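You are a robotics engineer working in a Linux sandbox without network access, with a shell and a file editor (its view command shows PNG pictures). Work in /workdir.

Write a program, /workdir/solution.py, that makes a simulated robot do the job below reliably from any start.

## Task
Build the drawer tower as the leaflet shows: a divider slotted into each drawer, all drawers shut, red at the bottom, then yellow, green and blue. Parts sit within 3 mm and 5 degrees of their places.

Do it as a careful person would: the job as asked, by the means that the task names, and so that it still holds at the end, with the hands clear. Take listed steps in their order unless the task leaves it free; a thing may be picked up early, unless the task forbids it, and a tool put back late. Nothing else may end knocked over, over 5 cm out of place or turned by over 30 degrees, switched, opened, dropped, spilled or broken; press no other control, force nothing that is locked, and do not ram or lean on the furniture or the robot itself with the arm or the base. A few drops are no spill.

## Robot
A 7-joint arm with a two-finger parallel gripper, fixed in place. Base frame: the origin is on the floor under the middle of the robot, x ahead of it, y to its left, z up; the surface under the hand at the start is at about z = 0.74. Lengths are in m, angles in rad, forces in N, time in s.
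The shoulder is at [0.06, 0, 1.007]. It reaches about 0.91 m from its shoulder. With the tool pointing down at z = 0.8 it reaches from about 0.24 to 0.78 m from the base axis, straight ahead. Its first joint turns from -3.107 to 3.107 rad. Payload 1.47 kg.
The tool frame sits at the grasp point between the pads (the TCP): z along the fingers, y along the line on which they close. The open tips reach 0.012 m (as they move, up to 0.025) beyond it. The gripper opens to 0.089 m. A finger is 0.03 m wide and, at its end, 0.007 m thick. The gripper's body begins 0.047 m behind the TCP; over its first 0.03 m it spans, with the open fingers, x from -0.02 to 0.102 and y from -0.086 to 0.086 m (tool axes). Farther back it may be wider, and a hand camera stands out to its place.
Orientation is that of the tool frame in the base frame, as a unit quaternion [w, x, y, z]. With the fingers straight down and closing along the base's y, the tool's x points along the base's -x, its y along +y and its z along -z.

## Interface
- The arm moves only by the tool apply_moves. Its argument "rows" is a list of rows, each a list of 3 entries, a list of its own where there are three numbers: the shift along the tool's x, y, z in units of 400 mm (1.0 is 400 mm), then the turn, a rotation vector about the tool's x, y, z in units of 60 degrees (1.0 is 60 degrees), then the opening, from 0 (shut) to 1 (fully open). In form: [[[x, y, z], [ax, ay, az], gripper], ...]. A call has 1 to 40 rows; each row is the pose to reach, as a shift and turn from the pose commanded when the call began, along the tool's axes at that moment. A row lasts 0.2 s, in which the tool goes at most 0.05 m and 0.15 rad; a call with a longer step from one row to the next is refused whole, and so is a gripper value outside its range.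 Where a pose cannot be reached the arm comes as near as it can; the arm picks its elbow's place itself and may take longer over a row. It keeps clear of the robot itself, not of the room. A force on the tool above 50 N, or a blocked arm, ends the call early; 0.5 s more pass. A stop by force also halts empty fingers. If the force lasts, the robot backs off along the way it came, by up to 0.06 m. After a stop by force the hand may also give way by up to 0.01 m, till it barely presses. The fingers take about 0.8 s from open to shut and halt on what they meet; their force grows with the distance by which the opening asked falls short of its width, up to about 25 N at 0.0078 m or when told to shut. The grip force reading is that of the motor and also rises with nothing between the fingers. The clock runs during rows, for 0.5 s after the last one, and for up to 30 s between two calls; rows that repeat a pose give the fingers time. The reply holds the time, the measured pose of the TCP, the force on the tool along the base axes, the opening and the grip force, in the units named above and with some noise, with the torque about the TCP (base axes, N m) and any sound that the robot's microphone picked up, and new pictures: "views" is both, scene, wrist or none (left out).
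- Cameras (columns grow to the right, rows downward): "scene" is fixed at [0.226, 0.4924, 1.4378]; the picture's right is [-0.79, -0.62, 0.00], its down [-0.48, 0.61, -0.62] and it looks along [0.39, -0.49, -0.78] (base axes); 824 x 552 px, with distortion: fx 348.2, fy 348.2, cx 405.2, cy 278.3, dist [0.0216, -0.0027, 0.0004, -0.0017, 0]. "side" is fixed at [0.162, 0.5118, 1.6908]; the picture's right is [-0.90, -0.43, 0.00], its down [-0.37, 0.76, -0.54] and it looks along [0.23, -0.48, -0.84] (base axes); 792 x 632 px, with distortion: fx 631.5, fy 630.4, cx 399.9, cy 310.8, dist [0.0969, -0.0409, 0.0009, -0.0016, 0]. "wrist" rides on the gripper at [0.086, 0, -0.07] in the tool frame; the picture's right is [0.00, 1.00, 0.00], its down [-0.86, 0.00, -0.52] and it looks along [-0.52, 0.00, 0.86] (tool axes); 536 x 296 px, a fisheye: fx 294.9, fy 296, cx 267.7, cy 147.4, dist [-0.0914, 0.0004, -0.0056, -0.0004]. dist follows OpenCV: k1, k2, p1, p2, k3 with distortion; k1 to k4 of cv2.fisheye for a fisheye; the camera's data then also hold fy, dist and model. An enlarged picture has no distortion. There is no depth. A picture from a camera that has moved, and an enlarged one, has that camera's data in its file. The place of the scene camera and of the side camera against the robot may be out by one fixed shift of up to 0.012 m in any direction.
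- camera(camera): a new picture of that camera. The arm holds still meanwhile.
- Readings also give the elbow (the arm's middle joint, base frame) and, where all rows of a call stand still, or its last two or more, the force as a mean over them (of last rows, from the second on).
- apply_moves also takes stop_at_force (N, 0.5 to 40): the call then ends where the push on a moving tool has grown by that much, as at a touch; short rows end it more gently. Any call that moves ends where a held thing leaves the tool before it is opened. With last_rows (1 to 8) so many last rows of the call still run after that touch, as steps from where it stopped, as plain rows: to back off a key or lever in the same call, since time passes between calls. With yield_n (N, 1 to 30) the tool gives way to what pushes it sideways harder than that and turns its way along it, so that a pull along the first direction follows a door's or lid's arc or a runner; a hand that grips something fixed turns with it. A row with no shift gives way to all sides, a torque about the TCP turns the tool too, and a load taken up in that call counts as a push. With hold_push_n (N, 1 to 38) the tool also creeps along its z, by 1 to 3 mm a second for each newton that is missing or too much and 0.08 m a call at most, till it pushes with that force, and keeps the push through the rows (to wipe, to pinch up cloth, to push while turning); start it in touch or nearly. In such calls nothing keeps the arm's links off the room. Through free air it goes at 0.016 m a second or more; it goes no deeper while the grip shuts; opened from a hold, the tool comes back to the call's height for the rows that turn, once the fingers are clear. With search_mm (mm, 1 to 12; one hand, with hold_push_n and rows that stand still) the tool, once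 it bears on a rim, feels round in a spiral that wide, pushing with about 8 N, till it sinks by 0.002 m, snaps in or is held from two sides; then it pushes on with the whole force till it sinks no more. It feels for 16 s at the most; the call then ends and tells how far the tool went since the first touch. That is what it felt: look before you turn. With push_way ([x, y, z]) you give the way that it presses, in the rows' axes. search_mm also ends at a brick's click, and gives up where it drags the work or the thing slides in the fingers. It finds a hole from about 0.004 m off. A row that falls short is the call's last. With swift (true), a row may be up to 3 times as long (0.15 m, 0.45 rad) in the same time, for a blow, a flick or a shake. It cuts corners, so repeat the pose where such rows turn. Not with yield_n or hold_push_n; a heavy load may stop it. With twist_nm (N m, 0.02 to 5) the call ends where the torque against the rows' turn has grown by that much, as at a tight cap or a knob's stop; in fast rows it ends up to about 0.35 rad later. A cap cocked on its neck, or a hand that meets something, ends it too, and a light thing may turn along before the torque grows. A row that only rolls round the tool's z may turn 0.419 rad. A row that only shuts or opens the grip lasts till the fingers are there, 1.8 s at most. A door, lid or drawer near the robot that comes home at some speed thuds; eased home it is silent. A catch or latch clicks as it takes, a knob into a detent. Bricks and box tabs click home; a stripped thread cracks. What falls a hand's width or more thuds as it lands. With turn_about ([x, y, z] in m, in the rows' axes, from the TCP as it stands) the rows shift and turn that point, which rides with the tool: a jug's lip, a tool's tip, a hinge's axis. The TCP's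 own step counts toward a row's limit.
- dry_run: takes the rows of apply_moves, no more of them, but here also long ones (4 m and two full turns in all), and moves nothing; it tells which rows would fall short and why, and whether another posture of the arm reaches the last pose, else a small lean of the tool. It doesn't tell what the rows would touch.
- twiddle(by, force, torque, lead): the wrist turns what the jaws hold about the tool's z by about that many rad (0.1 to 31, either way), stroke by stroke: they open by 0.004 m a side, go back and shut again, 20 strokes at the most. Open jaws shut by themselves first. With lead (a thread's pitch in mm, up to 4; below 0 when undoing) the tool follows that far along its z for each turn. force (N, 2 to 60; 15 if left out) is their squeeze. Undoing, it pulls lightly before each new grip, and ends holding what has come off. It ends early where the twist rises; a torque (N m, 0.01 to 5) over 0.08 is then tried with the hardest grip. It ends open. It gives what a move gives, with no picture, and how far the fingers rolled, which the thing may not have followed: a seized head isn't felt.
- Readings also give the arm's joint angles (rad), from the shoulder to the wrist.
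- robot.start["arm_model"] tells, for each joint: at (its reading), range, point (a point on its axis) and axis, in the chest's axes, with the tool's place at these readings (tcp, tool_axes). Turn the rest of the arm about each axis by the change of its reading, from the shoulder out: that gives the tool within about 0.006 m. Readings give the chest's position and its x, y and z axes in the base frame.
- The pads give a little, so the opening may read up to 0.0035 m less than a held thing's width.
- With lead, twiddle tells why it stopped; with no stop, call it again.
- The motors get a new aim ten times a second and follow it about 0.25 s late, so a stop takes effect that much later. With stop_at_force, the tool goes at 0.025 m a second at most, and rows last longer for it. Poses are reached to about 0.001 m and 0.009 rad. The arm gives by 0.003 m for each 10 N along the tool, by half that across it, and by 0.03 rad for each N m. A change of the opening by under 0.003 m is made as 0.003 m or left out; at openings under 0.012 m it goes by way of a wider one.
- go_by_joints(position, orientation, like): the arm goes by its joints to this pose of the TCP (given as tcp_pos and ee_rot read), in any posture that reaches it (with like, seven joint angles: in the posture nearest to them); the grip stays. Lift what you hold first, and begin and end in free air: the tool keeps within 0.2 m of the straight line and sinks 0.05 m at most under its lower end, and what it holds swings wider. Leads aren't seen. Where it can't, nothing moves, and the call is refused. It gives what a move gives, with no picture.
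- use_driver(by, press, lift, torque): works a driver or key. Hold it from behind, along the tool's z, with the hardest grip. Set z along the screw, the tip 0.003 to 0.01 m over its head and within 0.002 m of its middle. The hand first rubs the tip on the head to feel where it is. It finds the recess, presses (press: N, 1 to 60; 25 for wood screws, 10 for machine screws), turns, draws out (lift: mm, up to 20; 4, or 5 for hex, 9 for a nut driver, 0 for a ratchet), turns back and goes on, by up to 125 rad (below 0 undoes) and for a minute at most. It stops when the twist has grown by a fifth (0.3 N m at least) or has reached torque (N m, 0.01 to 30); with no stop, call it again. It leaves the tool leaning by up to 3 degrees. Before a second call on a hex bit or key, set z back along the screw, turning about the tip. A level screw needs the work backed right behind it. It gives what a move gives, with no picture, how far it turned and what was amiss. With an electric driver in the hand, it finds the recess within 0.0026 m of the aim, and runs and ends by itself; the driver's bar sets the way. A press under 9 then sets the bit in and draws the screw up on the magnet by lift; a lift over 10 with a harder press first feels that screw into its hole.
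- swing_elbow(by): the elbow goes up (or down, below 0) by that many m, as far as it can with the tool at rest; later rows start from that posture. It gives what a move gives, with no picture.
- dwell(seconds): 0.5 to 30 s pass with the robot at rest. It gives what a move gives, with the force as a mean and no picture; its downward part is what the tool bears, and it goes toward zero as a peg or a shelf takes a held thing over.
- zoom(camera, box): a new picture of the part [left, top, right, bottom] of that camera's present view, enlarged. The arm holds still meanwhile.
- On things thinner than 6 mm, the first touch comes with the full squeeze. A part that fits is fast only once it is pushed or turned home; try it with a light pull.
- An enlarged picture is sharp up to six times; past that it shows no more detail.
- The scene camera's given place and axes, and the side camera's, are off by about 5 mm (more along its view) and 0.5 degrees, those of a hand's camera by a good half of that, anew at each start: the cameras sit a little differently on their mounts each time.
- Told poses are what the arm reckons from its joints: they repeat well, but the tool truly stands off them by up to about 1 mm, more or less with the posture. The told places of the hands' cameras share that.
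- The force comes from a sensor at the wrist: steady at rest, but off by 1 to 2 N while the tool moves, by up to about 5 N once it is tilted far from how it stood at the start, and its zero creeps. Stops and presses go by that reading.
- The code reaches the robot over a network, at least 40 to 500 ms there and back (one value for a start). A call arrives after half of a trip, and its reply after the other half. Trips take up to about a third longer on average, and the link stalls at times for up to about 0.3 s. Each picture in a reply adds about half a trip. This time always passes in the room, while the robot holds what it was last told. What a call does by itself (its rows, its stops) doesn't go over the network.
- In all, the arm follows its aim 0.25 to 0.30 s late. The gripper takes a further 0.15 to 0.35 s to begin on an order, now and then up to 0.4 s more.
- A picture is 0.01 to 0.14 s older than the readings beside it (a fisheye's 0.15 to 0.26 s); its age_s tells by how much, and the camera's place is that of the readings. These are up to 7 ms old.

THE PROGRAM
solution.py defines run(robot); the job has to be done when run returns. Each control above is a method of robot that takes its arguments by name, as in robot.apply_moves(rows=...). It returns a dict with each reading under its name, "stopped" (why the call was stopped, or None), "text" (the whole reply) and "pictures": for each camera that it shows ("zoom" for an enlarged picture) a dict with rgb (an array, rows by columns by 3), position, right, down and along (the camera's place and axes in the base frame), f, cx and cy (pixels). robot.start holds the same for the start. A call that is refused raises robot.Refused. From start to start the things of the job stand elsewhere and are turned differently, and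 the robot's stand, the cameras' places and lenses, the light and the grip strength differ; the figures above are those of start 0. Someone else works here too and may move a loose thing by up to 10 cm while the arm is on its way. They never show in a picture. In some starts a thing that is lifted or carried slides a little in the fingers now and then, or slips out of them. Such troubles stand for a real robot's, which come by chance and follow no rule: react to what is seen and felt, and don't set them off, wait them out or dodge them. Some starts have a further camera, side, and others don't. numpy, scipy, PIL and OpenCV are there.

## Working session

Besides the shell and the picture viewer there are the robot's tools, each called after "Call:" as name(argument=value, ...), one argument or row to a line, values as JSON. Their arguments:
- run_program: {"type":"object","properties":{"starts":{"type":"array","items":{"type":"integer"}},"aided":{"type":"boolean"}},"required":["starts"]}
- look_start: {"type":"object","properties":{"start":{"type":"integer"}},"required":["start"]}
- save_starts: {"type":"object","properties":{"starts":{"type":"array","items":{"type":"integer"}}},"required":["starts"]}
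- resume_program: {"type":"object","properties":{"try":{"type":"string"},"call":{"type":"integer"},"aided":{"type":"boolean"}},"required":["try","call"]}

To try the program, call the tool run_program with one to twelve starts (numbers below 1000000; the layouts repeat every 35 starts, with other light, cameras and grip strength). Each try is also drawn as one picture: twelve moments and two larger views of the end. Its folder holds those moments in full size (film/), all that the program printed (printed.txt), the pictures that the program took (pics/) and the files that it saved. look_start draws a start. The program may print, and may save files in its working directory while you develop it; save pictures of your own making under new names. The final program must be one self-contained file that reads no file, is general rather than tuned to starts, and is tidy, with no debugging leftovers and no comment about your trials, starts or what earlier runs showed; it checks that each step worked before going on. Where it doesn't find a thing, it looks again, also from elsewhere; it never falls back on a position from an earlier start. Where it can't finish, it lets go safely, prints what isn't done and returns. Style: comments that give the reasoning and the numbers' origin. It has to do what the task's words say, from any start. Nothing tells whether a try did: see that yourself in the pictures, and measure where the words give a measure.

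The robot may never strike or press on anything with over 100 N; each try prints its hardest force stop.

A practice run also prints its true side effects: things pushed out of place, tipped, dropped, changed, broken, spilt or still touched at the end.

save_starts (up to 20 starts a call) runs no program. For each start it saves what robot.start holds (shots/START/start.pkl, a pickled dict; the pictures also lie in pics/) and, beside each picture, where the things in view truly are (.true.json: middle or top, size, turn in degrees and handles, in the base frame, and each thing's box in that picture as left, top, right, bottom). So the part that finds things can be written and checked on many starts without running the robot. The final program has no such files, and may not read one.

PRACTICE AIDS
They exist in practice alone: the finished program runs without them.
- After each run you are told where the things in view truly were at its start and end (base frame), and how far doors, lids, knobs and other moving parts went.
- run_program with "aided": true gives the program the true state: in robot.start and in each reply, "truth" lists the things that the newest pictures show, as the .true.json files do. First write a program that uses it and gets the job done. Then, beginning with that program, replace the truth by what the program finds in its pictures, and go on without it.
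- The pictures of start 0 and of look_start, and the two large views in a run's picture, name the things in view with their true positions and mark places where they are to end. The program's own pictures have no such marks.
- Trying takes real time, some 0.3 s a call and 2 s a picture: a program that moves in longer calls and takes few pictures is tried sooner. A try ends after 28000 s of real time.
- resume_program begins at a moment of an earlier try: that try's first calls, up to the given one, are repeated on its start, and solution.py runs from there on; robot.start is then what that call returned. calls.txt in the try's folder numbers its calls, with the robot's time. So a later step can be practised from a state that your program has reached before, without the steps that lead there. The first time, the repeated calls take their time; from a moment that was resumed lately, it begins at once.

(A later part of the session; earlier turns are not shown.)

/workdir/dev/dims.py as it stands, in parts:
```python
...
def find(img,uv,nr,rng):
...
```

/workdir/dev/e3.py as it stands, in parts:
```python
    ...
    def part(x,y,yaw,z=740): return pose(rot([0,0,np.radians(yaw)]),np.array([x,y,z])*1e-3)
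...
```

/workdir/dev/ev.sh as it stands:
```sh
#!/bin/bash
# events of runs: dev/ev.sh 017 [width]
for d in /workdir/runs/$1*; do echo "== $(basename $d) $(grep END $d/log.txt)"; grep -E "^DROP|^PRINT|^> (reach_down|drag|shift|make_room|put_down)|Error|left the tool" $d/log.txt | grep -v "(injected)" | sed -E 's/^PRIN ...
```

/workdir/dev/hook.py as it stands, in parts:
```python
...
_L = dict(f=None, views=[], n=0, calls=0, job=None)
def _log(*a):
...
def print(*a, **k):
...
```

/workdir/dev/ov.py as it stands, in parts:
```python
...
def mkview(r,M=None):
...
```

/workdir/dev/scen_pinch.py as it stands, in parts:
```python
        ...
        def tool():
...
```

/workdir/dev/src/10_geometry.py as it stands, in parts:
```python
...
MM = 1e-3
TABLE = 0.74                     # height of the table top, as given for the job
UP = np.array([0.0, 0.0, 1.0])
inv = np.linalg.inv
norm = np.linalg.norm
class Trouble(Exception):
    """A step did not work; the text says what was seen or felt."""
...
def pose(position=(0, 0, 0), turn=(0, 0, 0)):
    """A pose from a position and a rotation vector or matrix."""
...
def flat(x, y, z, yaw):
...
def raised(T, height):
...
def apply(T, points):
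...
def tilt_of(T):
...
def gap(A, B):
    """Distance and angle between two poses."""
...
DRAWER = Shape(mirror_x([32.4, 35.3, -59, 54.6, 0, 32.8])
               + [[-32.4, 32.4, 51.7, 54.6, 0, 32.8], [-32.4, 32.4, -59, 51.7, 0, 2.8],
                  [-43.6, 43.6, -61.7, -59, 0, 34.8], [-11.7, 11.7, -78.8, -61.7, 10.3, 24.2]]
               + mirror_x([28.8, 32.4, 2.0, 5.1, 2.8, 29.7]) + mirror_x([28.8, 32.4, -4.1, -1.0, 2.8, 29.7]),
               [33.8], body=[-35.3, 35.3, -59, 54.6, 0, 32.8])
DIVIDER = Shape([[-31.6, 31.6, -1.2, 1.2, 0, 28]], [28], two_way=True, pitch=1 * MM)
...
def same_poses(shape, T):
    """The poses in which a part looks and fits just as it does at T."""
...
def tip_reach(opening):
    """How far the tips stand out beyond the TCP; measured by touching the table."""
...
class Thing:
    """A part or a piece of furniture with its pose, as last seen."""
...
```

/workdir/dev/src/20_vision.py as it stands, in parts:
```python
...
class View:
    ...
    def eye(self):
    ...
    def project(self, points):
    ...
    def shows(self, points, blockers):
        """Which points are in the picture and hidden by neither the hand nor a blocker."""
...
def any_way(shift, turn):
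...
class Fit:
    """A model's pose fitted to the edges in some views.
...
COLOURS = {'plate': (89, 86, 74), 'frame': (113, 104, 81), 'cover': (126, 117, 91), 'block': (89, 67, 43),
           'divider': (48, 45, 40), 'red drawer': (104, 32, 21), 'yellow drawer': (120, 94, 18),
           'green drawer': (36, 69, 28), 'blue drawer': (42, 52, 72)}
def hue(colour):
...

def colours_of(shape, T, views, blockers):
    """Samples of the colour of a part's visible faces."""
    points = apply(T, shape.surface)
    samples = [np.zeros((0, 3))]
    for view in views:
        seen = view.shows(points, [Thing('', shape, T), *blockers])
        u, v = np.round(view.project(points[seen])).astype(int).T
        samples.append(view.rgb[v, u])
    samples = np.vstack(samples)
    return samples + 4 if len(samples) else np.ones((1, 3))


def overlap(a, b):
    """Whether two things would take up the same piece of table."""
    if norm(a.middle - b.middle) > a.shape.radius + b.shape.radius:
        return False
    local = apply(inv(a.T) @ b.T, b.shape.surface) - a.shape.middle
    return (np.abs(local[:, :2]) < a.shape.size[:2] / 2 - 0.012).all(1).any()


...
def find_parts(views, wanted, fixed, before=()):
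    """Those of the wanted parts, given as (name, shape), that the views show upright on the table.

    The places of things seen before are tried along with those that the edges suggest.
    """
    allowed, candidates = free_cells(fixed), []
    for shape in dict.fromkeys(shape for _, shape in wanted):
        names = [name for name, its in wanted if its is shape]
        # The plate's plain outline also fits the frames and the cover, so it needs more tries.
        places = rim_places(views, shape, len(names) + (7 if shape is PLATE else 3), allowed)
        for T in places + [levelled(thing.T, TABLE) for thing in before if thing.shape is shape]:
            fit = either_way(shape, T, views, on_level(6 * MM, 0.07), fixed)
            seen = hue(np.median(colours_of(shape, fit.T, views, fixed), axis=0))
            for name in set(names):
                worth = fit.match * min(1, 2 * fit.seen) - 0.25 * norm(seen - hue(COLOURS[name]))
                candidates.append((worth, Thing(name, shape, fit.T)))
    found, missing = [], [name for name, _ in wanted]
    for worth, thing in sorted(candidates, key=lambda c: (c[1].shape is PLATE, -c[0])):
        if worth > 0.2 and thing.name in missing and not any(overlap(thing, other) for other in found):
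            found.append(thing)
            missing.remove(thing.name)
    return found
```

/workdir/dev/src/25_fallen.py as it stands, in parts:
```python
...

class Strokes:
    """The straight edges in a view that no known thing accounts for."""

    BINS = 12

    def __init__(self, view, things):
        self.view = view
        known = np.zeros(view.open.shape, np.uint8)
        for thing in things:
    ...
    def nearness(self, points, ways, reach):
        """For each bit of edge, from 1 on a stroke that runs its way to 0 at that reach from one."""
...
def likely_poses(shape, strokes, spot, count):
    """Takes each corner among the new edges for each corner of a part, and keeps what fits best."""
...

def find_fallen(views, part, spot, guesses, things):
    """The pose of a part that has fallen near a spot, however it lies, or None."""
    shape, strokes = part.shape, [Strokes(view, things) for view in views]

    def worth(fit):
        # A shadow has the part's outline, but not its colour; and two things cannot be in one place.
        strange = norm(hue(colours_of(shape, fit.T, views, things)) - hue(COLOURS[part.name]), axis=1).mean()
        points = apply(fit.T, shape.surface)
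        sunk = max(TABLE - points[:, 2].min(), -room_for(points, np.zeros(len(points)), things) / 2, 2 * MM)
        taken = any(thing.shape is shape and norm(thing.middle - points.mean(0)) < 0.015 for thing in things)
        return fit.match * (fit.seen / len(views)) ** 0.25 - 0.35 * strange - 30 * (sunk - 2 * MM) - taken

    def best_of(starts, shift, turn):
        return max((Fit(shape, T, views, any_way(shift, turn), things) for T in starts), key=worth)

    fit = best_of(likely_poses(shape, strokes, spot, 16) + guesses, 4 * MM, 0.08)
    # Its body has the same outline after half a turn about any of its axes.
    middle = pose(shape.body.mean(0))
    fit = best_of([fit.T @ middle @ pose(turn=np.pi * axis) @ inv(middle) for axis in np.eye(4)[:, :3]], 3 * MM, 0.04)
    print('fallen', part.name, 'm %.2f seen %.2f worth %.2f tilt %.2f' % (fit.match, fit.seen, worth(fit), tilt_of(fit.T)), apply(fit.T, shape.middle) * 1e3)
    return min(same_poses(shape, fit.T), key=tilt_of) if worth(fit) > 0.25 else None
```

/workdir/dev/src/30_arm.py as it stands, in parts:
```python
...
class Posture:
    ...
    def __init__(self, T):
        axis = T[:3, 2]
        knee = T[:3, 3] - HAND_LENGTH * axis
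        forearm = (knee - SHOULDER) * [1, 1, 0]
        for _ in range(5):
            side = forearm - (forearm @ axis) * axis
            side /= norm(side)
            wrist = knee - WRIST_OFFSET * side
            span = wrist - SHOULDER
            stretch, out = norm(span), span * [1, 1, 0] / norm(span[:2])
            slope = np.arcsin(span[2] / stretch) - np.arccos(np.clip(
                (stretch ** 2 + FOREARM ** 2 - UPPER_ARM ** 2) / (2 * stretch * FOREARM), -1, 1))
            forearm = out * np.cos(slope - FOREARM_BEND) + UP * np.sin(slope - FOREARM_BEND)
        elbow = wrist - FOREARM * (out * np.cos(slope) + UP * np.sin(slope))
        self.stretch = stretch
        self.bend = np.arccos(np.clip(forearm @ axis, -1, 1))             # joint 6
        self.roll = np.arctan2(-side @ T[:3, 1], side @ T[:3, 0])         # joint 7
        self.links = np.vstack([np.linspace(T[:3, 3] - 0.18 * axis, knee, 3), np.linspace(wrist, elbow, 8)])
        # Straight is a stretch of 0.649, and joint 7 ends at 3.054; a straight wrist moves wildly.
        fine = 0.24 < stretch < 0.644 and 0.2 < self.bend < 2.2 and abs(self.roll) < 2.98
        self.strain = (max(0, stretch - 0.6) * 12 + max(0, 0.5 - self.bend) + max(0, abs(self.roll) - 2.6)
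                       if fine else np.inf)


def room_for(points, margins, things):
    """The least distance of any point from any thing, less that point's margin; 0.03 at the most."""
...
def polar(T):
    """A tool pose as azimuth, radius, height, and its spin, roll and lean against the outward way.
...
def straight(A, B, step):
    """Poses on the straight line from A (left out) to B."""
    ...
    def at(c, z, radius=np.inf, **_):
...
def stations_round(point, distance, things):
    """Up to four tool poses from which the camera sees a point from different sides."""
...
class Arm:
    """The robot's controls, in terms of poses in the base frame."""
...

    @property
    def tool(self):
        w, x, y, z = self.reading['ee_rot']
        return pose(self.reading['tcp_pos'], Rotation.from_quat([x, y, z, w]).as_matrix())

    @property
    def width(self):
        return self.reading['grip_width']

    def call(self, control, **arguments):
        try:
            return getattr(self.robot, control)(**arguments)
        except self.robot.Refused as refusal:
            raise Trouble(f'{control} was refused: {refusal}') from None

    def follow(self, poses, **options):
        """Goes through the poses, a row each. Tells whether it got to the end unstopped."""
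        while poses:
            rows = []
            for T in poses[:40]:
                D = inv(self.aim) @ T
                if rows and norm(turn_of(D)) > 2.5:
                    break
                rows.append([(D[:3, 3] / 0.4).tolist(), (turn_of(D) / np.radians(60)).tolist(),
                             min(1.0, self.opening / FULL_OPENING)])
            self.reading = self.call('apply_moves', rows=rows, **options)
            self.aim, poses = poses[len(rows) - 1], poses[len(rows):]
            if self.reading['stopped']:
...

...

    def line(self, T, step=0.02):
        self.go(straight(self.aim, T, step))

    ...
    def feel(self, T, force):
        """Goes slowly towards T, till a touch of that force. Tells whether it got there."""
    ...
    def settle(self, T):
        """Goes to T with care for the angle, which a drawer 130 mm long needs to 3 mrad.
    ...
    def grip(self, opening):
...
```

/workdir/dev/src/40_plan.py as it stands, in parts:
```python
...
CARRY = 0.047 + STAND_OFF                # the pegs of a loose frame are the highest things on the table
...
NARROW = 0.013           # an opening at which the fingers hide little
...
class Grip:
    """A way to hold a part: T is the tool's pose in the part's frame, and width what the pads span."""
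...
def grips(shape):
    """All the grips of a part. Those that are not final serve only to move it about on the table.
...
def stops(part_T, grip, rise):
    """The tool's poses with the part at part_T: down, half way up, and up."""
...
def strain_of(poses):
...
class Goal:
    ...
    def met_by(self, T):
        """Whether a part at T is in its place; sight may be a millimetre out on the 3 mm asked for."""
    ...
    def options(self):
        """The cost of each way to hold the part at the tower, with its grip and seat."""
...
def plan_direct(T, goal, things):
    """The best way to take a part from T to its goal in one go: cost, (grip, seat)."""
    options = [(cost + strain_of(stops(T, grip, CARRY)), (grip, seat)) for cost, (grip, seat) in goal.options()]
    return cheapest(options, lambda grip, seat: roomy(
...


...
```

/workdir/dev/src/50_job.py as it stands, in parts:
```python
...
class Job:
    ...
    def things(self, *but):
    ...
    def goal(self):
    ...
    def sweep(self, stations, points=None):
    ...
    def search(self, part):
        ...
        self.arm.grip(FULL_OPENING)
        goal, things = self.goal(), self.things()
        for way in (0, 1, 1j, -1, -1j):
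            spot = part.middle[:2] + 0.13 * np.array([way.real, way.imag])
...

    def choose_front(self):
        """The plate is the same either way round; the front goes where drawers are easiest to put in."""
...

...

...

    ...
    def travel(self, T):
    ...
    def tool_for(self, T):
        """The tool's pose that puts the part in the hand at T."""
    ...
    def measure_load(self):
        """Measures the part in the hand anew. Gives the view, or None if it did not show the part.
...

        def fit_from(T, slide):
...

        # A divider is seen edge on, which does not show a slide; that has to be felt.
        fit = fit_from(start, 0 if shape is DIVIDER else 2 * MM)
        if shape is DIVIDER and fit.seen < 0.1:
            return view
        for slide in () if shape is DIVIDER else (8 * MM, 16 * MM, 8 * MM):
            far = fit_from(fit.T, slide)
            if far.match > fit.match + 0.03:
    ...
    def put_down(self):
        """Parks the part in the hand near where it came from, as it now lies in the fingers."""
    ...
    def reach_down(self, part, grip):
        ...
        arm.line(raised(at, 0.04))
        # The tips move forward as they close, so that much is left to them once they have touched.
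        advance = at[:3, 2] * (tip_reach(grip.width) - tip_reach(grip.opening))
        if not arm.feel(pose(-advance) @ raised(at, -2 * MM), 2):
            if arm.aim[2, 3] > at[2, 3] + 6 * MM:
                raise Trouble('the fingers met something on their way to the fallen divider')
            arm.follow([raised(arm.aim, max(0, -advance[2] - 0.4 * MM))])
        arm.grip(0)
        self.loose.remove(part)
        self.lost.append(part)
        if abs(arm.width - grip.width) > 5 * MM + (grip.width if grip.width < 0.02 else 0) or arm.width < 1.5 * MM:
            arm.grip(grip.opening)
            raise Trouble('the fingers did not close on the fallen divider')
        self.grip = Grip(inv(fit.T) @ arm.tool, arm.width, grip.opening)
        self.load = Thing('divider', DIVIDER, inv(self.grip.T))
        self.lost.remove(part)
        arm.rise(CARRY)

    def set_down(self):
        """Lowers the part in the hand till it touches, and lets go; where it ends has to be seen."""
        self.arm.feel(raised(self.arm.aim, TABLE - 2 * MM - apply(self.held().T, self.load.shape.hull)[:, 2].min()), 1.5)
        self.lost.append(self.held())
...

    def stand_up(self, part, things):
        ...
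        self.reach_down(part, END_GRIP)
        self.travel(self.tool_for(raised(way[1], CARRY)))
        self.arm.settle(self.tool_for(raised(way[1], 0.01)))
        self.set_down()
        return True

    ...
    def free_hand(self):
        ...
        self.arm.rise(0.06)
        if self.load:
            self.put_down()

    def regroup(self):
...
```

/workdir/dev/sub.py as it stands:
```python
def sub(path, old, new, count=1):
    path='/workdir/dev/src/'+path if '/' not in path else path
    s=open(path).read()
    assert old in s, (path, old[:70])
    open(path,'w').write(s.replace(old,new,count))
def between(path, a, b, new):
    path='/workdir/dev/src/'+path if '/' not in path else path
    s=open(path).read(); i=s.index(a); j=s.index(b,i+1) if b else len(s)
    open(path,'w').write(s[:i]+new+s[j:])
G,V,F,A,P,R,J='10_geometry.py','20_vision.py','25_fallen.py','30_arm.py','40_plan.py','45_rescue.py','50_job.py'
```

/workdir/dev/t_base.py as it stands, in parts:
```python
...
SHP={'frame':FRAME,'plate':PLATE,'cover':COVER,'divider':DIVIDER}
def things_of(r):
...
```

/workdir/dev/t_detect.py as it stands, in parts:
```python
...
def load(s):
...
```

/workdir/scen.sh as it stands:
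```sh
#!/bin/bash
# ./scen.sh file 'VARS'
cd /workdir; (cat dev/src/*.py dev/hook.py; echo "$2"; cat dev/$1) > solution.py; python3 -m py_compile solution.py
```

View /workdir/m1.png

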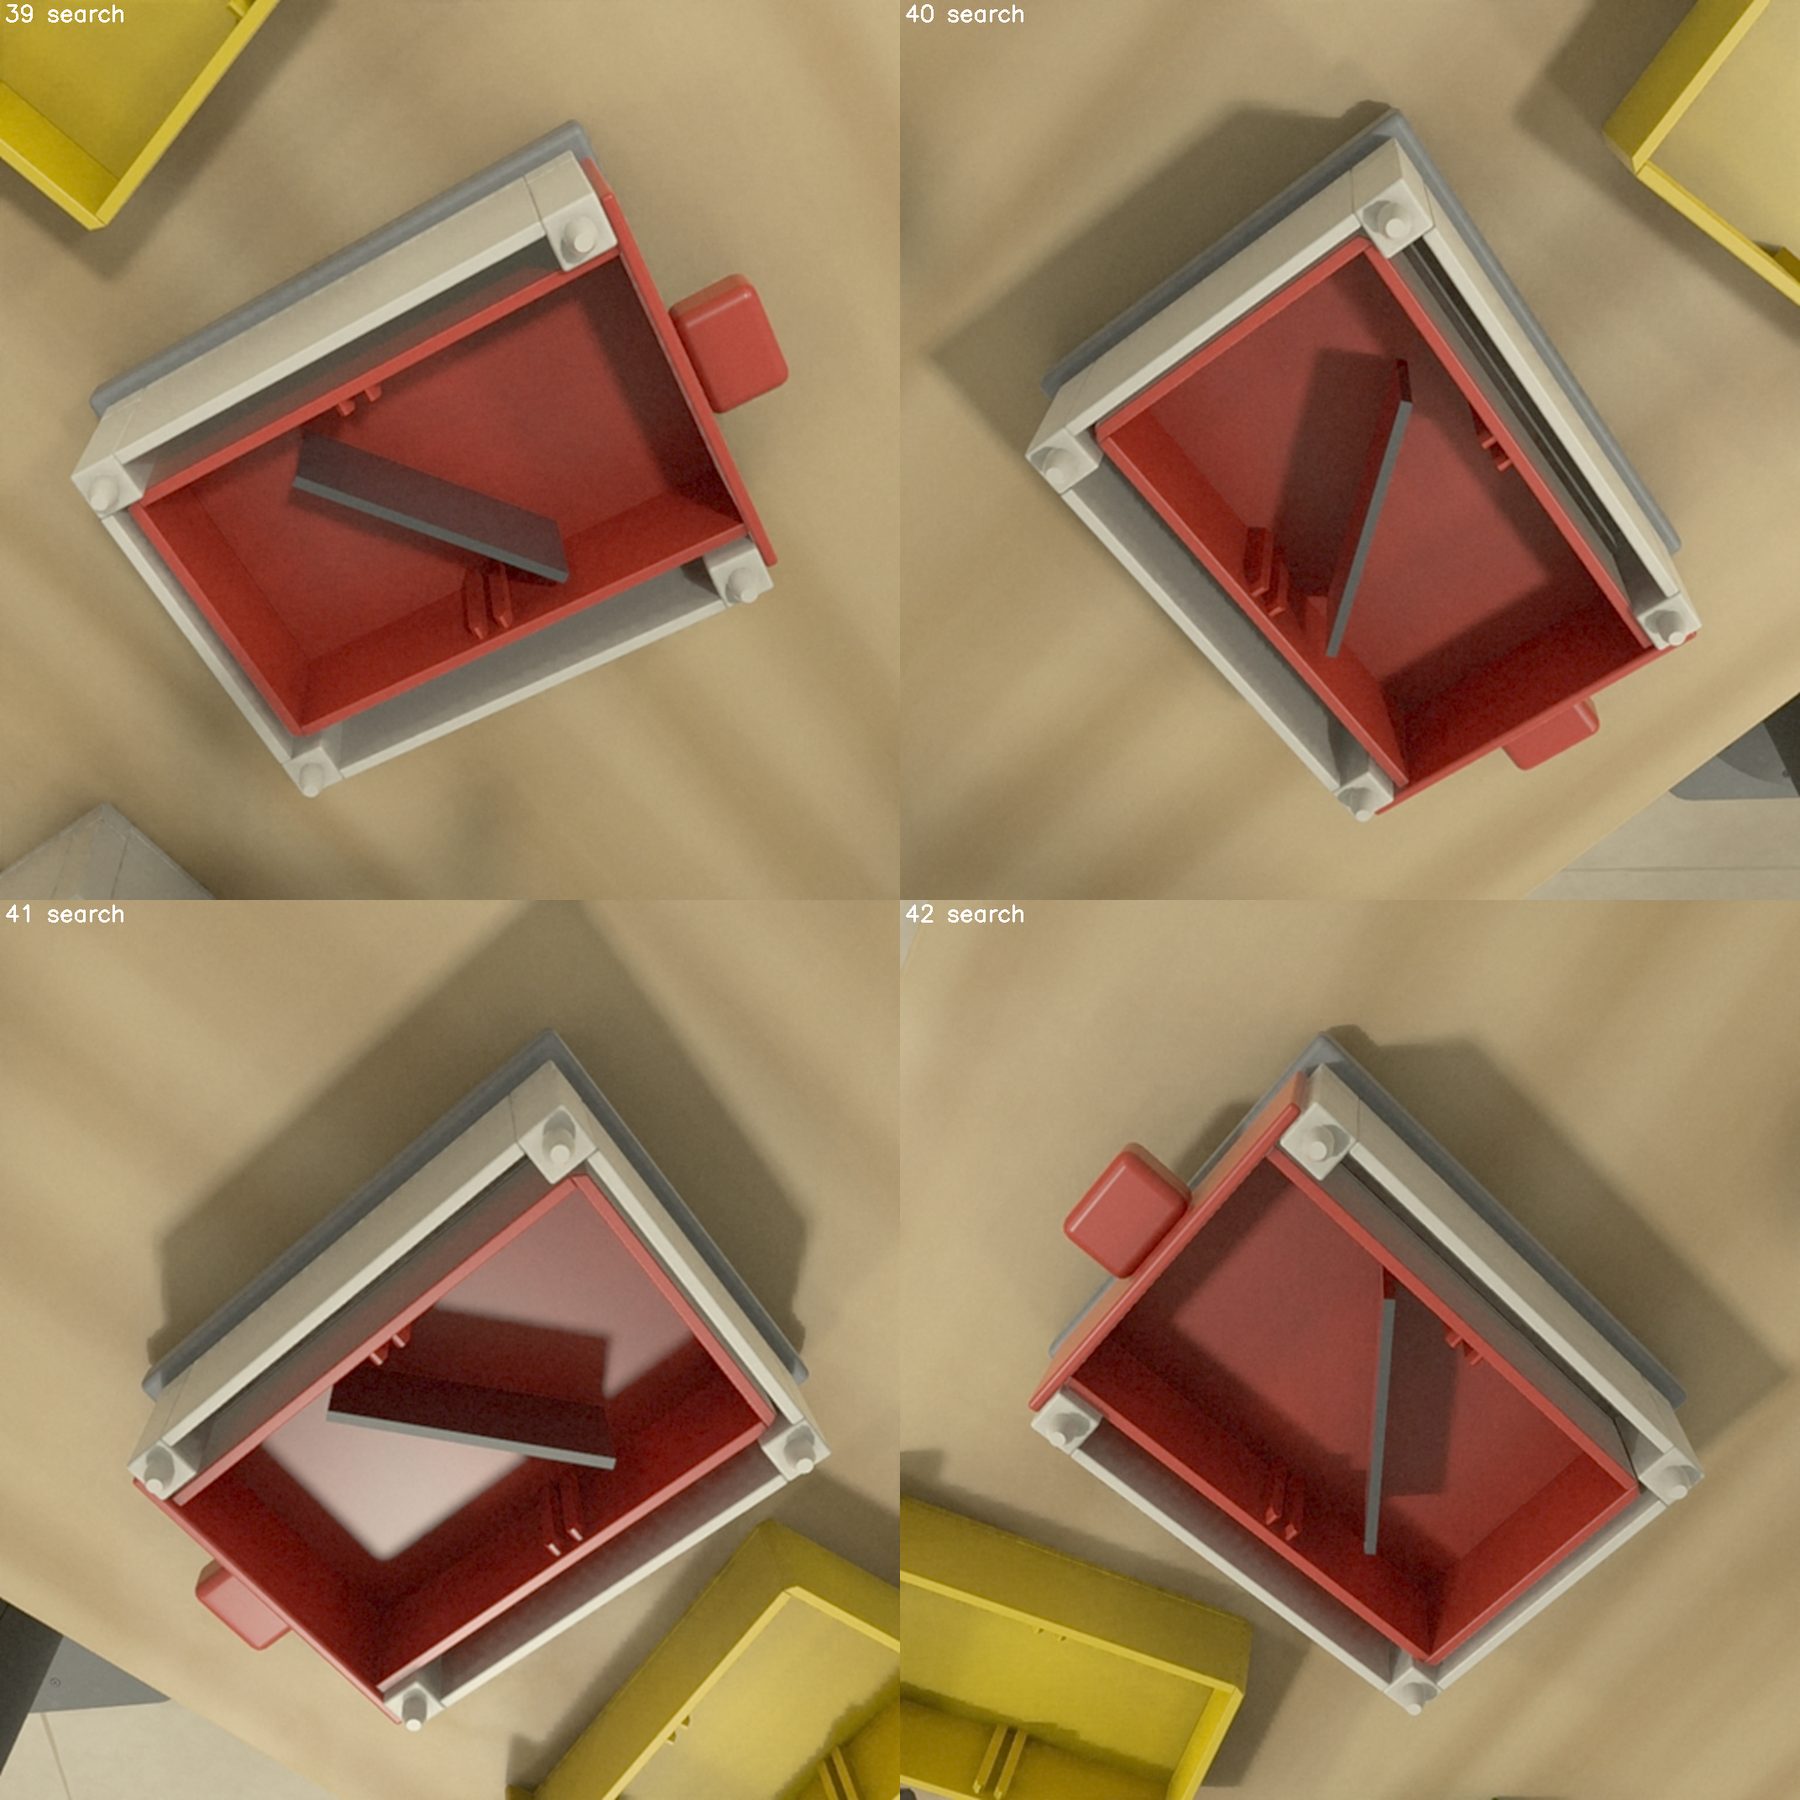

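```bash
cd /workdir; cat > /tmp/e.py <<'E'
import sys; sys.path.insert(0,'/workdir/dev')
from sub import *
between(A,'    @property\n    def arrived','    def line(self','''    @property
    def arrived(self):
        distance, angle = gap(self.aim, self.tool)
        return distance < 2.5 * MM and angle < 0.025

    def go(self, poses):
        """A move through free air that ends at rest, ready for a picture."""
        T = poses[-1]
        for _ in range(2):
            if not self.follow(poses + [T]):
                raise Trouble('a move ended early: ' + self.reading['stopped'].split(';')[0])
            # The elbow drifts aside on long moves, which uses up the range of the wrist's joints.
            if abs(self.reading['joint angles'][2]) > 0.55 or not self.arrived:
                self.reading = self.call('swing_elbow', by=0.3)
                if not self.arrived:
                    self.follow([T] * 3)
            if self.arrived:
                # After a stop the aim is known only by a noisy reading; later landings put that right.
                self.aim = pose((self.tool[:3, 3] - T[:3, 3]) / 3) @ T
                return
            # Either T is out of reach or the aim was misjudged; back in reach, the tool shows the aim.
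            self.follow(straight(T, self.tool, 0.04) + [self.tool])
            self.aim = self.tool
            poses = straight(self.aim, T, 0.02)
        raise Trouble('the arm falls short of its aim')

''')
sub(P,"options = [(cost + strain_of(stops(T, grip, CARRY)), (grip, seat)) for cost, (grip, seat) in goal.options()]",
"""options = [(cost + strain_of(stops(T, grip, CARRY)) + 0.02 * abs(polar(T @ grip.T)[3] - polar(seat @ grip.T)[3]),
                (grip, seat)) for cost, (grip, seat) in goal.options()]""")
between(J,"        # The tips move forward as they close","        self.grip = Grip(inv(fit.T) @ arm.tool","""        advance = at[:3, 2] * (tip_reach(grip.width) - tip_reach(grip.opening))
        if not arm.feel(pose(-advance) @ raised(at, -3 * MM), 2.5):
            if arm.aim[2, 3] > at[2, 3] + 6 * MM:
                raise Trouble('the fingers met something on their way to the fallen divider')
            # The tips move forward as they close; they are to end pressing by a millimetre, about 4 N.
            arm.follow([raised(arm.aim, -advance[2] - MM)])
        # With the full squeeze they would ride up over an edge so thin, so they ask for about 10 N.
        arm.grip(max(0, grip.width - 4.5 * MM))
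        self.loose.remove(part)
        self.lost.append(part)
        if arm.width < arm.opening + 1.2 * MM:
            arm.grip(grip.opening)
            raise Trouble('the fingers did not close on the fallen divider')
""")
sub(J,"[:, 2].min()), 1.5)","[:, 2].min()), 2.5)")
between(F,'def find_fallen',None,'''def strangeness(part, T, views, things):
    """How far the hue of a part's upward faces at T is from its own; upright ones mirror their surroundings."""
    axis = np.abs(T[2, :3]).argmax()
    shares = np.insert(list(itertools.product((0.2, 0.35, 0.5, 0.65, 0.8), repeat=2)), axis, T[2, axis] > 0, axis=1)
    shape = part.shape
    points = (shape.lo[:, None] + shares * (shape.hi - shape.lo)[:, None]).reshape(-1, 3)
    return np.median(norm(hue(colours_at(apply(T, points), views, [Thing('', shape, T), *things]))
                          - hue(COLOURS[part.name]), axis=1))


def novelty(shape, T, strokes, things):
    """The share of a part's visible edges at T that lie on strokes."""
    points, ways = apply(T, shape.points[shape.convex]), shape.ways[shape.convex] @ T[:3, :3].T
    near = [s.nearness(points, ways, 2 * MM)[s.view.shows(points, [Thing('', shape, T), *things])] for s in strokes]
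    return np.hstack([0, *near]).mean()


def find_fallen(views, part, spot, guesses, things):
    """The pose of a part that has fallen near a spot, however it lies, or None."""
    shape, strokes = part.shape, [Strokes(view, things) for view in views]

    def worth(fit):
        # A shadow has the part's outline, but not its colour; and two things cannot be in one place.
        points = apply(fit.T, shape.surface)
        sunk = max(TABLE - points[:, 2].min(), -room_for(points, np.zeros(len(points)), things) / 2, 2 * MM)
        taken = any(thing.shape is shape and norm(thing.middle - points.mean(0)) < 0.015 for thing in things)
        fit.parts = (fit.match, novelty(shape, fit.T, strokes, things), fit.seen / len(views), strangeness(part, fit.T, views, things), sunk * 1e3)
        return ((fit.match + novelty(shape, fit.T, strokes, things)) / 2 * (fit.seen / len(views)) ** 0.25
                - 0.35 * strangeness(part, fit.T, views, things) - 30 * (sunk - 2 * MM) - taken)

    def best_of(starts, shift, turn):
        return max((Fit(shape, T, views, any_way(shift, turn), things) for T in starts), key=worth)

    fit = best_of(likely_poses(shape, strokes, spot, 16) + guesses, 4 * MM, 0.08)
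    # Its body has the same outline after half a turn about any of its axes.
    middle = pose(shape.body.mean(0))
    fit = best_of([fit.T @ middle @ pose(turn=np.pi * axis) @ inv(middle) for axis in np.eye(4)[:, :3]], 3 * MM, 0.04)
    print('found', part.name, 'w %.2f' % worth(fit), 'm %.2f n %.2f s %.2f c %.2f k %.1f' % fit.parts, 'tilt %.2f' % tilt_of(min(same_poses(shape, fit.T), key=tilt_of)), np.round(apply(fit.T, shape.middle) * 1e3))
    return min(same_poses(shape, fit.T), key=tilt_of) if worth(fit) > 0.25 else None
''')
between(V,'def colours_of','def overlap','''def colours_at(points, views, blockers):
    """The colours of those of the points that the views show."""
    samples = [np.zeros((0, 3))]
    for view in views:
        u, v = np.round(view.project(points[view.shows(points, blockers)])).astype(int).T
        samples.append(view.rgb[v, u])
    samples = np.vstack(samples)
    return samples + 4 if len(samples) else np.ones((1, 3))


''')
sub(V,"seen = hue(np.median(colours_of(shape, fit.T, views, fixed), axis=0))","seen = hue(np.median(colours_at(apply(fit.T, shape.surface), views, [Thing('', shape, fit.T), *fixed]), 0))")
E
python3 /tmp/e.py
cat > dev/t_fall.py <<'E'
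from t_base import *
def groups(run):
    d=glob.glob(f'/workdir/runs/{run}')[0]; V=pickle.load(open(d+'/views.pkl','rb')); G=[]; name=None
    for i,r in enumerate(V):
        if r['load']: name=r['load'][0]
        if r['by']=='search':
            c=r['told'] ; aim=c[:3,3]+c[:3,2]*(c[2,3]-.78)/-c[2,2]
            if V[i-1]['by']!='search' or len(G[-1][1])==4 or norm(aim-G[-1][2])>.09: G.append((name,[],aim))
            G[-1][1].append(r)
    return G
if __name__=='__main__':
  for arg in sys.argv[1:]:
    run,*ids=arg.split(':')
    for name,rs,_ in groups(run):
        if len(rs)<3 or ids and str(rs[0]['id']) not in ids: continue
        views=[mkview(r) for r in rs]; th=things_of(rs[0]); sh=SHP.get(name,DRAWER)
        spot=np.mean([v.eye+v.T[:3,2]*(v.eye[2]-.78)/-v.T[2,2] for v in views],0)
        print(run,rs[0]['id'],end=' ',flush=True); find_fallen(views,Thing(name,sh,None),spot,[flat(*spot[:2],TABLE,0)],th)
E
cd dev; export OMP_NUM_THREADS=1; (python3 t_fall.py 017_start8 013_start7 013_start9 012_start7 > /tmp/a.txt 2>&1 &  python3 t_fall.py 017_start6 012_start9 014_start2 > /tmp/b.txt 2>&1; wait); cat /tmp/a.txt /tmp/b.txt
```

```text
017_start8 39 found divider w 0.55 m 0.55 n 0.68 s 0.71 c 0.04 k 2.0 tilt 0.01 [591. -32. 772.]
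017_start8 43 found divider w 0.35 m 0.56 n 0.63 s 0.13 c 0.03 k 2.0 tilt 0.05 [590. -35. 770.]
017_start8 47 found divider w 0.39 m 0.50 n 0.52 s 0.42 c 0.05 k 2.0 tilt 0.24 [603.   2. 808.]
017_start8 51 found divider w 0.18 m 0.32 n 0.30 s 0.73 c 0.19 k 3.2 tilt 1.23 [440.  29. 743.]
017_start8 55 found divider w 0.16 m 0.36 n 0.55 s 0.33 c 0.52 k 2.0 tilt 1.53 [ 614. -154.  740.]
017_start8 69 found divider w 0.54 m 0.54 n 0.67 s 0.71 c 0.04 k 2.0 tilt 0.01 [591. -32. 772.]
017_start8 73 found divider w 0.39 m 0.64 n 0.67 s 0.14 c 0.03 k 2.0 tilt 0.06 [589. -33. 771.]
017_start8 77 found divider w 0.34 m 0.60 n 0.58 s 0.46 c 0.40 k 2.0 tilt 0.26 [603.   0. 802.]
017_start8 92 found divider w 0.56 m 0.60 n 0.67 s 0.67 c 0.03 k 2.0 tilt 0.02 [591. -33. 772.]
017_start8 107 found divider w 0.57 m 0.61 n 0.67 s 0.67 c 0.04 k 2.0 tilt 0.02 [591. -32. 772.]
017_start8 122 found divider w 0.56 m 0.61 n 0.65 s 0.69 c 0.04 k 2.0 tilt 0.02 [591. -32. 772.]
017_start6 34 found divider w 0.68 m 0.70 n 0.78 s 0.75 c 0.03 k 2.0 tilt 1.54 [ 589. -335.  741.]
017_start6 49 found divider w 0.71 m 0.74 n 0.83 s 0.69 c 0.03 k 2.0 tilt 1.54 [ 617. -354.  741.]
017_start6 54 found divider w 0.72 m 0.75 n 0.81 s 0.75 c 0.02 k 2.0 tilt 1.55 [ 584. -364.  741.]
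017_start6 59 found divider w 0.56 m 0.67 n 0.55 s 0.75 c 0.02 k 2.0 tilt 0.00 [ 592. -354.  754.]
017_start6 91 found divider w 0.53 m 0.61 n 0.68 s 0.60 c 0.02 k 3.0 tilt 0.19 [ 491. -397.  765.]
017_start6 106 found divider w 0.64 m 0.67 n 0.73 s 0.71 c 0.03 k 2.0 tilt 0.00 [ 614. -378.  755.]
017_start6 154 found divider w 0.55 m 0.48 n 0.76 s 0.68 c 0.02 k 2.0 tilt 1.57 [ 672. -125.  741.]
017_start6 159 found divider w 0.60 m 0.56 n 0.81 s 0.64 c 0.02 k 2.0 tilt 1.54 [ 669. -124.  741.]
017_start6 174 found divider w 0.55 m 0.52 n 0.76 s 0.64 c 0.02 k 2.6 tilt 1.50 [ 672. -125.  740.]
017_start6 188 found divider w 0.56 m 0.45 n 0.78 s 0.75 c 0.02 k 2.0 tilt 1.53 [ 678. -153.  740.]
017_start6 193 found divider w 0.66 m 0.63 n 0.80 s 0.75 c 0.02 k 2.0 tilt 1.56 [ 649. -147.  741.]
017_start6 208 found divider w 0.64 m 0.65 n 0.77 s 0.67 c 0.02 k 2.0 tilt 1.56 [ 667. -155.  742.]
014_start2 16 found divider w 0.66 m 0.63 n 0.82 s 0.75 c 0.04 k 2.0 tilt 1.56 [574. -19. 741.]
014_start2 21 found divider w 0.61 m 0.56 n 0.79 s 0.73 c 0.04 k 2.0 tilt 1.54 [590. -11. 741.]
014_start2 26 found divider w 0.49 m 0.51 n 0.58 s 0.73 c 0.05 k 2.0 tilt 0.03 [591. -36. 756.]
014_start2 33 found divider w 0.52 m 0.57 n 0.59 s 0.75 c 0.04 k 2.0 tilt 0.00 [540. -37. 754.]
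014_start2 40 found divider w 0.56 m 0.58 n 0.66 s 0.75 c 0.05 k 2.0 tilt 0.01 [556. -37. 754.]
```

```bash
cd /workdir; awk '/t=375 feel/,/t=39[5-9]/' runs/017_start6/log.txt | cut -c1-170 | head -12; awk '/t=438 feel/,/> search/' runs/017_start6/log.txt | cut -c1-170 | head -12
```

```text
  t=375 feel/reach_down n=11 z=0.7622 err [-0.1 -0.8  0.3 -7.4 -1.6 -1.7] F [-0.8, 0.7, 0.4] w 0.0698 j3 0.29 j6 -0.94 j7 -0.54  
  t=378 grip/_gi n=2 z=0.7633 err [ 0.1 -0.7  1.4 -1.3  0.  -1.6] F [-0.8, 0.5, 3.0] w 0.0632 j3 0.29 j6 -0.94 j7 -0.54  
  t=380 go/line n=9 z=0.8393 err [ 0.1  0.1  0.4  0.3 -0.9 -0.8] F [-1.0, 0.6, 0.2] w 0.0632 j3 0.29 j6 -0.87 j7 -0.69  
  t=387 go/travel n=26 z=0.8469 err [-0.2 -0.1  0.1 -6.4  1.2  0.4] F [-0.2, 0.4, 0.4] w 0.0632 j3 -0.88 j6 1.63 j7 0.87  
  t=388 swing j3 -0.88 -> -0.10 [ 0.  -0.2  0. ] 
  t=390 go/line n=5 z=0.7795 err [-0.3 -0.4 -0.3 -6.4  1.2  0.4] F [-0.5, -0.1, 0.7] w 0.0632 j3 -0.09 j6 1.23 j7 0.99  
> set_down cpu 78
  t=392 feel/set_down n=3 z=0.7707 err [-0.1 -0.2  2.5 -6.4  1.2  0.4] F [-0.7, -0.2, 0.9] w 0.0632 j3 -0.09 j6 1.22 j7 0.98 stopped in row 3: the force on the tool chang
  t=393 grip/_gi n=2 z=0.7706 err [ 0.1  0.  -0.1 -6.4  1.2  0.4] F [-0.3, 0.0, 0.3] w 0.0698 j3 -0.09 j6 1.22 j7 0.98  
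  t=395 go/line n=6 z=0.8152 err [ 0.4  0.2 -0.5 -6.4  1.2  0.4] F [-0.5, -0.1, 0.4] w 0.0698 j3 -0.09 j6 1.29 j7 1.02  
  t=438 feel/reach_down n=11 z=0.7628 err [ 0.2 -0.1  0.9 -5.1 -2.3 -1.3] F [-1.2, 0.6, 0.0] w 0.0698 j3 -0.45 j6 1.20 j7 2.15 stopped in row 11: the force on the tool ch
  t=439 reach_down/w n=1 z=0.7628 err [ 0.2  0.1 -0.3 -6.6 -3.1 -0.4] F [-1.3, 0.5, -0.1] w 0.0698 j3 -0.45 j6 1.20 j7 2.15  
  t=441 grip/_gi n=2 z=0.7637 err [ 0.3 -0.1  0.6 -5.9  2.5 -2.2] F [-0.9, 1.1, 2.2] w 0.0632 j3 -0.45 j6 1.21 j7 2.14  
  t=443 go/line n=9 z=0.8403 err [-0.7  0.6  0.2 -4.5  0.1 -2.6] F [-0.8, 0.5, -0.4] w 0.0632 j3 -0.48 j6 1.26 j7 2.07  
  t=449 go/travel n=23 z=0.8478 err [ 0.  -0.1  0.2 -6.4 -2.2  1.1] F [-0.7, 0.1, 0.1] w 0.0632 j3 0.12 j6 1.28 j7 1.12  
  t=450 go/line n=5 z=0.7804 err [ 0.1  0.1 -0.2 -6.4 -2.2  1.1] F [-0.8, -0.1, 0.6] w 0.0632 j3 0.12 j6 1.18 j7 1.06  
> set_down cpu 85
  t=452 feel/set_down n=3 z=0.7726 err [ 0.2 -0.5  3.6 -6.4 -2.2  1.1] F [-0.4, -0.3, 0.9] w 0.0632 j3 0.12 j6 1.17 j7 1.06 stopped in row 3: the force on the tool change
  t=453 grip/_gi n=2 z=0.7726 err [ 0.   0.   0.  -6.4 -2.2  1.1] F [-0.3, 0.3, 0.8] w 0.0698 j3 0.12 j6 1.17 j7 1.06  
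  t=455 go/line n=6 z=0.8173 err [-0.   0.5 -0.3 -5.9 -1.9 -0.6] F [-0.7, 0.5, 0.4] w 0.0698 j3 0.11 j6 1.24 j7 1.09  
> search divider cpu 85
```

```bash
cd /workdir; cat > /tmp/e.py <<'E'
import sys; sys.path.insert(0,'/workdir/dev')
from sub import *
sub(A,"""        # Straight is a stretch of 0.649, and joint 7 ends at 3.054; a straight wrist moves wildly.
        fine = 0.24 < stretch < 0.644 and 0.2 < self.bend < 2.2 and abs(self.roll) < 2.98
""","""        # Straight is a stretch of 0.649, and joint 7 ends at 3.054. A straight wrist moves wildly,
        # and one that bends upward may flip into a posture that is not modelled here.
        fine = (0.24 < stretch < 0.644 and 0.2 < self.bend < 2.2 and abs(self.roll) < 2.98
                and axis @ np.cross(forearm, np.cross(UP, out)) < 0.05)
""")
sub(J,"""        # A divider is seen edge on, which does not show a slide; that has to be felt.
        fit = fit_from(start, 0 if shape is DIVIDER else 2 * MM)
        if shape is DIVIDER and fit.seen < 0.1:
            return view
        for slide in () if shape is DIVIDER else (8 * MM, 16 * MM, 8 * MM):
""","""        # A divider held by its faces is seen edge on, which does not show a slide; that has to be felt.
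        edge_on = shape is DIVIDER and self.grip.width < NARROW
        fit = fit_from(start, 0 if edge_on else 2 * MM)
        if edge_on and fit.seen < 0.1:
            return view
        for slide in () if edge_on else (8 * MM, 16 * MM, 8 * MM):
""")
sub(J,"""        self.travel(self.tool_for(raised(way[1], CARRY)))
        self.arm.settle(""","""        self.travel(self.tool_for(raised(way[1], CARRY)))
        # On an edge of 2.4 mm it topples from a tilt of 5 degrees on, so its angle in the fingers counts.
        self.measure_load()
        self.arm.settle(""")
sub(J,"""        if self.load:
            self.put_down()
""","""        if self.load and self.grip in grips(self.load.shape):
            self.put_down()
        elif self.load:
            self.set_down()
""")
between(J,"        goal, things = self.goal(), self.things()\n        for way in (0, 1, 1j","    def choose_front","""        goal, things, finds = self.goal(), self.things(), [(LIKELY, None)]
        for way in (0, 1, 1j, -1, -1j):
            spot = part.middle[:2] + 0.13 * np.array([way.real, way.imag])
            tops = [thing.middle[2] for thing in self.things(self.leaflet) if norm(thing.middle[:2] - spot) < 0.09]
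            spot = np.r_[spot, np.mean([TABLE + 0.01, max(tops, default=TABLE)])]
            stations = stations_round(spot, 0.18 + spot[2] - TABLE, things)
            if len(stations) > 2:
                views = self.sweep(stations, spot + 0.1 * np.vstack([np.eye(3), -np.eye(3)] * 2))
                finds.append(find_fallen(views, part, spot, [part.T, self.origin, goal.home], things))
            if finds[-1][0] > CERTAIN:
                break
        T = max(finds, key=lambda find: find[0])[1]
        if T is not None:
            self.lost.remove(part)
            if part.name == goal.name and goal.met_by(T):
                self.tower.append(Thing(part.name, part.shape, goal.home))
            else:
                self.loose.append(Thing(part.name, part.shape, T))

""")
sub(F,"    return min(same_poses(shape, fit.T), key=tilt_of) if worth(fit) > 0.25 else None","    return worth(fit), min(same_poses(shape, fit.T), key=tilt_of)")
sub(F,'"""The pose of a part that has fallen near a spot, however it lies, or None."""','"""The best pose for a part that has fallen near a spot, however it lies, as (worth, pose)."""')
sub(F,"- 0.35 * strangeness(","- 0.6 * strangeness(")
sub(F,"class Strokes:","LIKELY, CERTAIN = 0.28, 0.45          # a find on the part is worth 0.5 or more where it is in full view\n\n\nclass Strokes:")
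E
python3 /tmp/e.py; cat >> dev/hook.py <<'E'
_ff = find_fallen
def find_fallen(views, part, spot, guesses, things):
    w, T = _ff(views, part, spot, guesses, things); tr = _L['job'].arm.reading.get('truth') and _L.get('truth')
    views[0].rec['search'] = dict(ids=[v.id for v in views], name=part.name, spot=spot, guesses=guesses)
    if _L.get('truth'):
        c = [np.array(t['centre']) for t in _L['truth'] if all(k in t['name'] for k in part.name.split())]
        if c: _log('PRINT off %.0f' % (min(norm(x - apply(T, part.shape.middle)) for x in c) * 1e3))
    return w, T
_call0 = Arm.call
def _c0(self, control, **k):
    r = _call0(self, control, **k)
    if control == 'zoom' and r.get('truth'): _L['truth'] = r['truth']
    return r
Arm.call = _c0
E
sed -i 's/; s\/fallen (.\*) m (.\*) seen .\* worth\/found \\1 m \\2 w\//; s\/ m [0-9.]+ n [0-9.]+ s [0-9.]+ c [0-9.]+ k [0-9.]+\/\/; s\/found divider\/f\//' dev/ev.sh; cat dev/ev.sh | tail -1 | cut -c150-420; OMP_NUM_THREADS=1 python3 dev/t_st.py;  ./scen.sh scen_inj.py "SEED=0; SHAPES=['divider']; TIMES=(0.8,11); EACH=1; TIERS=4"
```

```text
rror|left the tool" $d/log.txt | grep -v "(injected)" | sed -E 's/^PRINT //; s/^> ([a-z_]+).*/[\1]/; s/ m [0-9.]+ n [0-9.]+ s [0-9.]+ c [0-9.]+ k [0-9.]+//; s/found divider/f/; s/^  t=([0-9]+) .*left the tool.*/NATURAL t=\1/' | cut -c1-${2:-110} | tr '\n' ';' | sed 's/DRTraceback (most recent call last):
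  File "/workdir/dev/t_st.py", line 12, in <module>
    S=sorted(snatches(T,loose),key=lambda p:p[0]); t3=time.time(); pl=plan_laying(T,S[0][1],loose,ground)
             ~~~~~~~~^^^^^^^^^
TypeError: snatches() missing 1 required positional argument: 'play'
```

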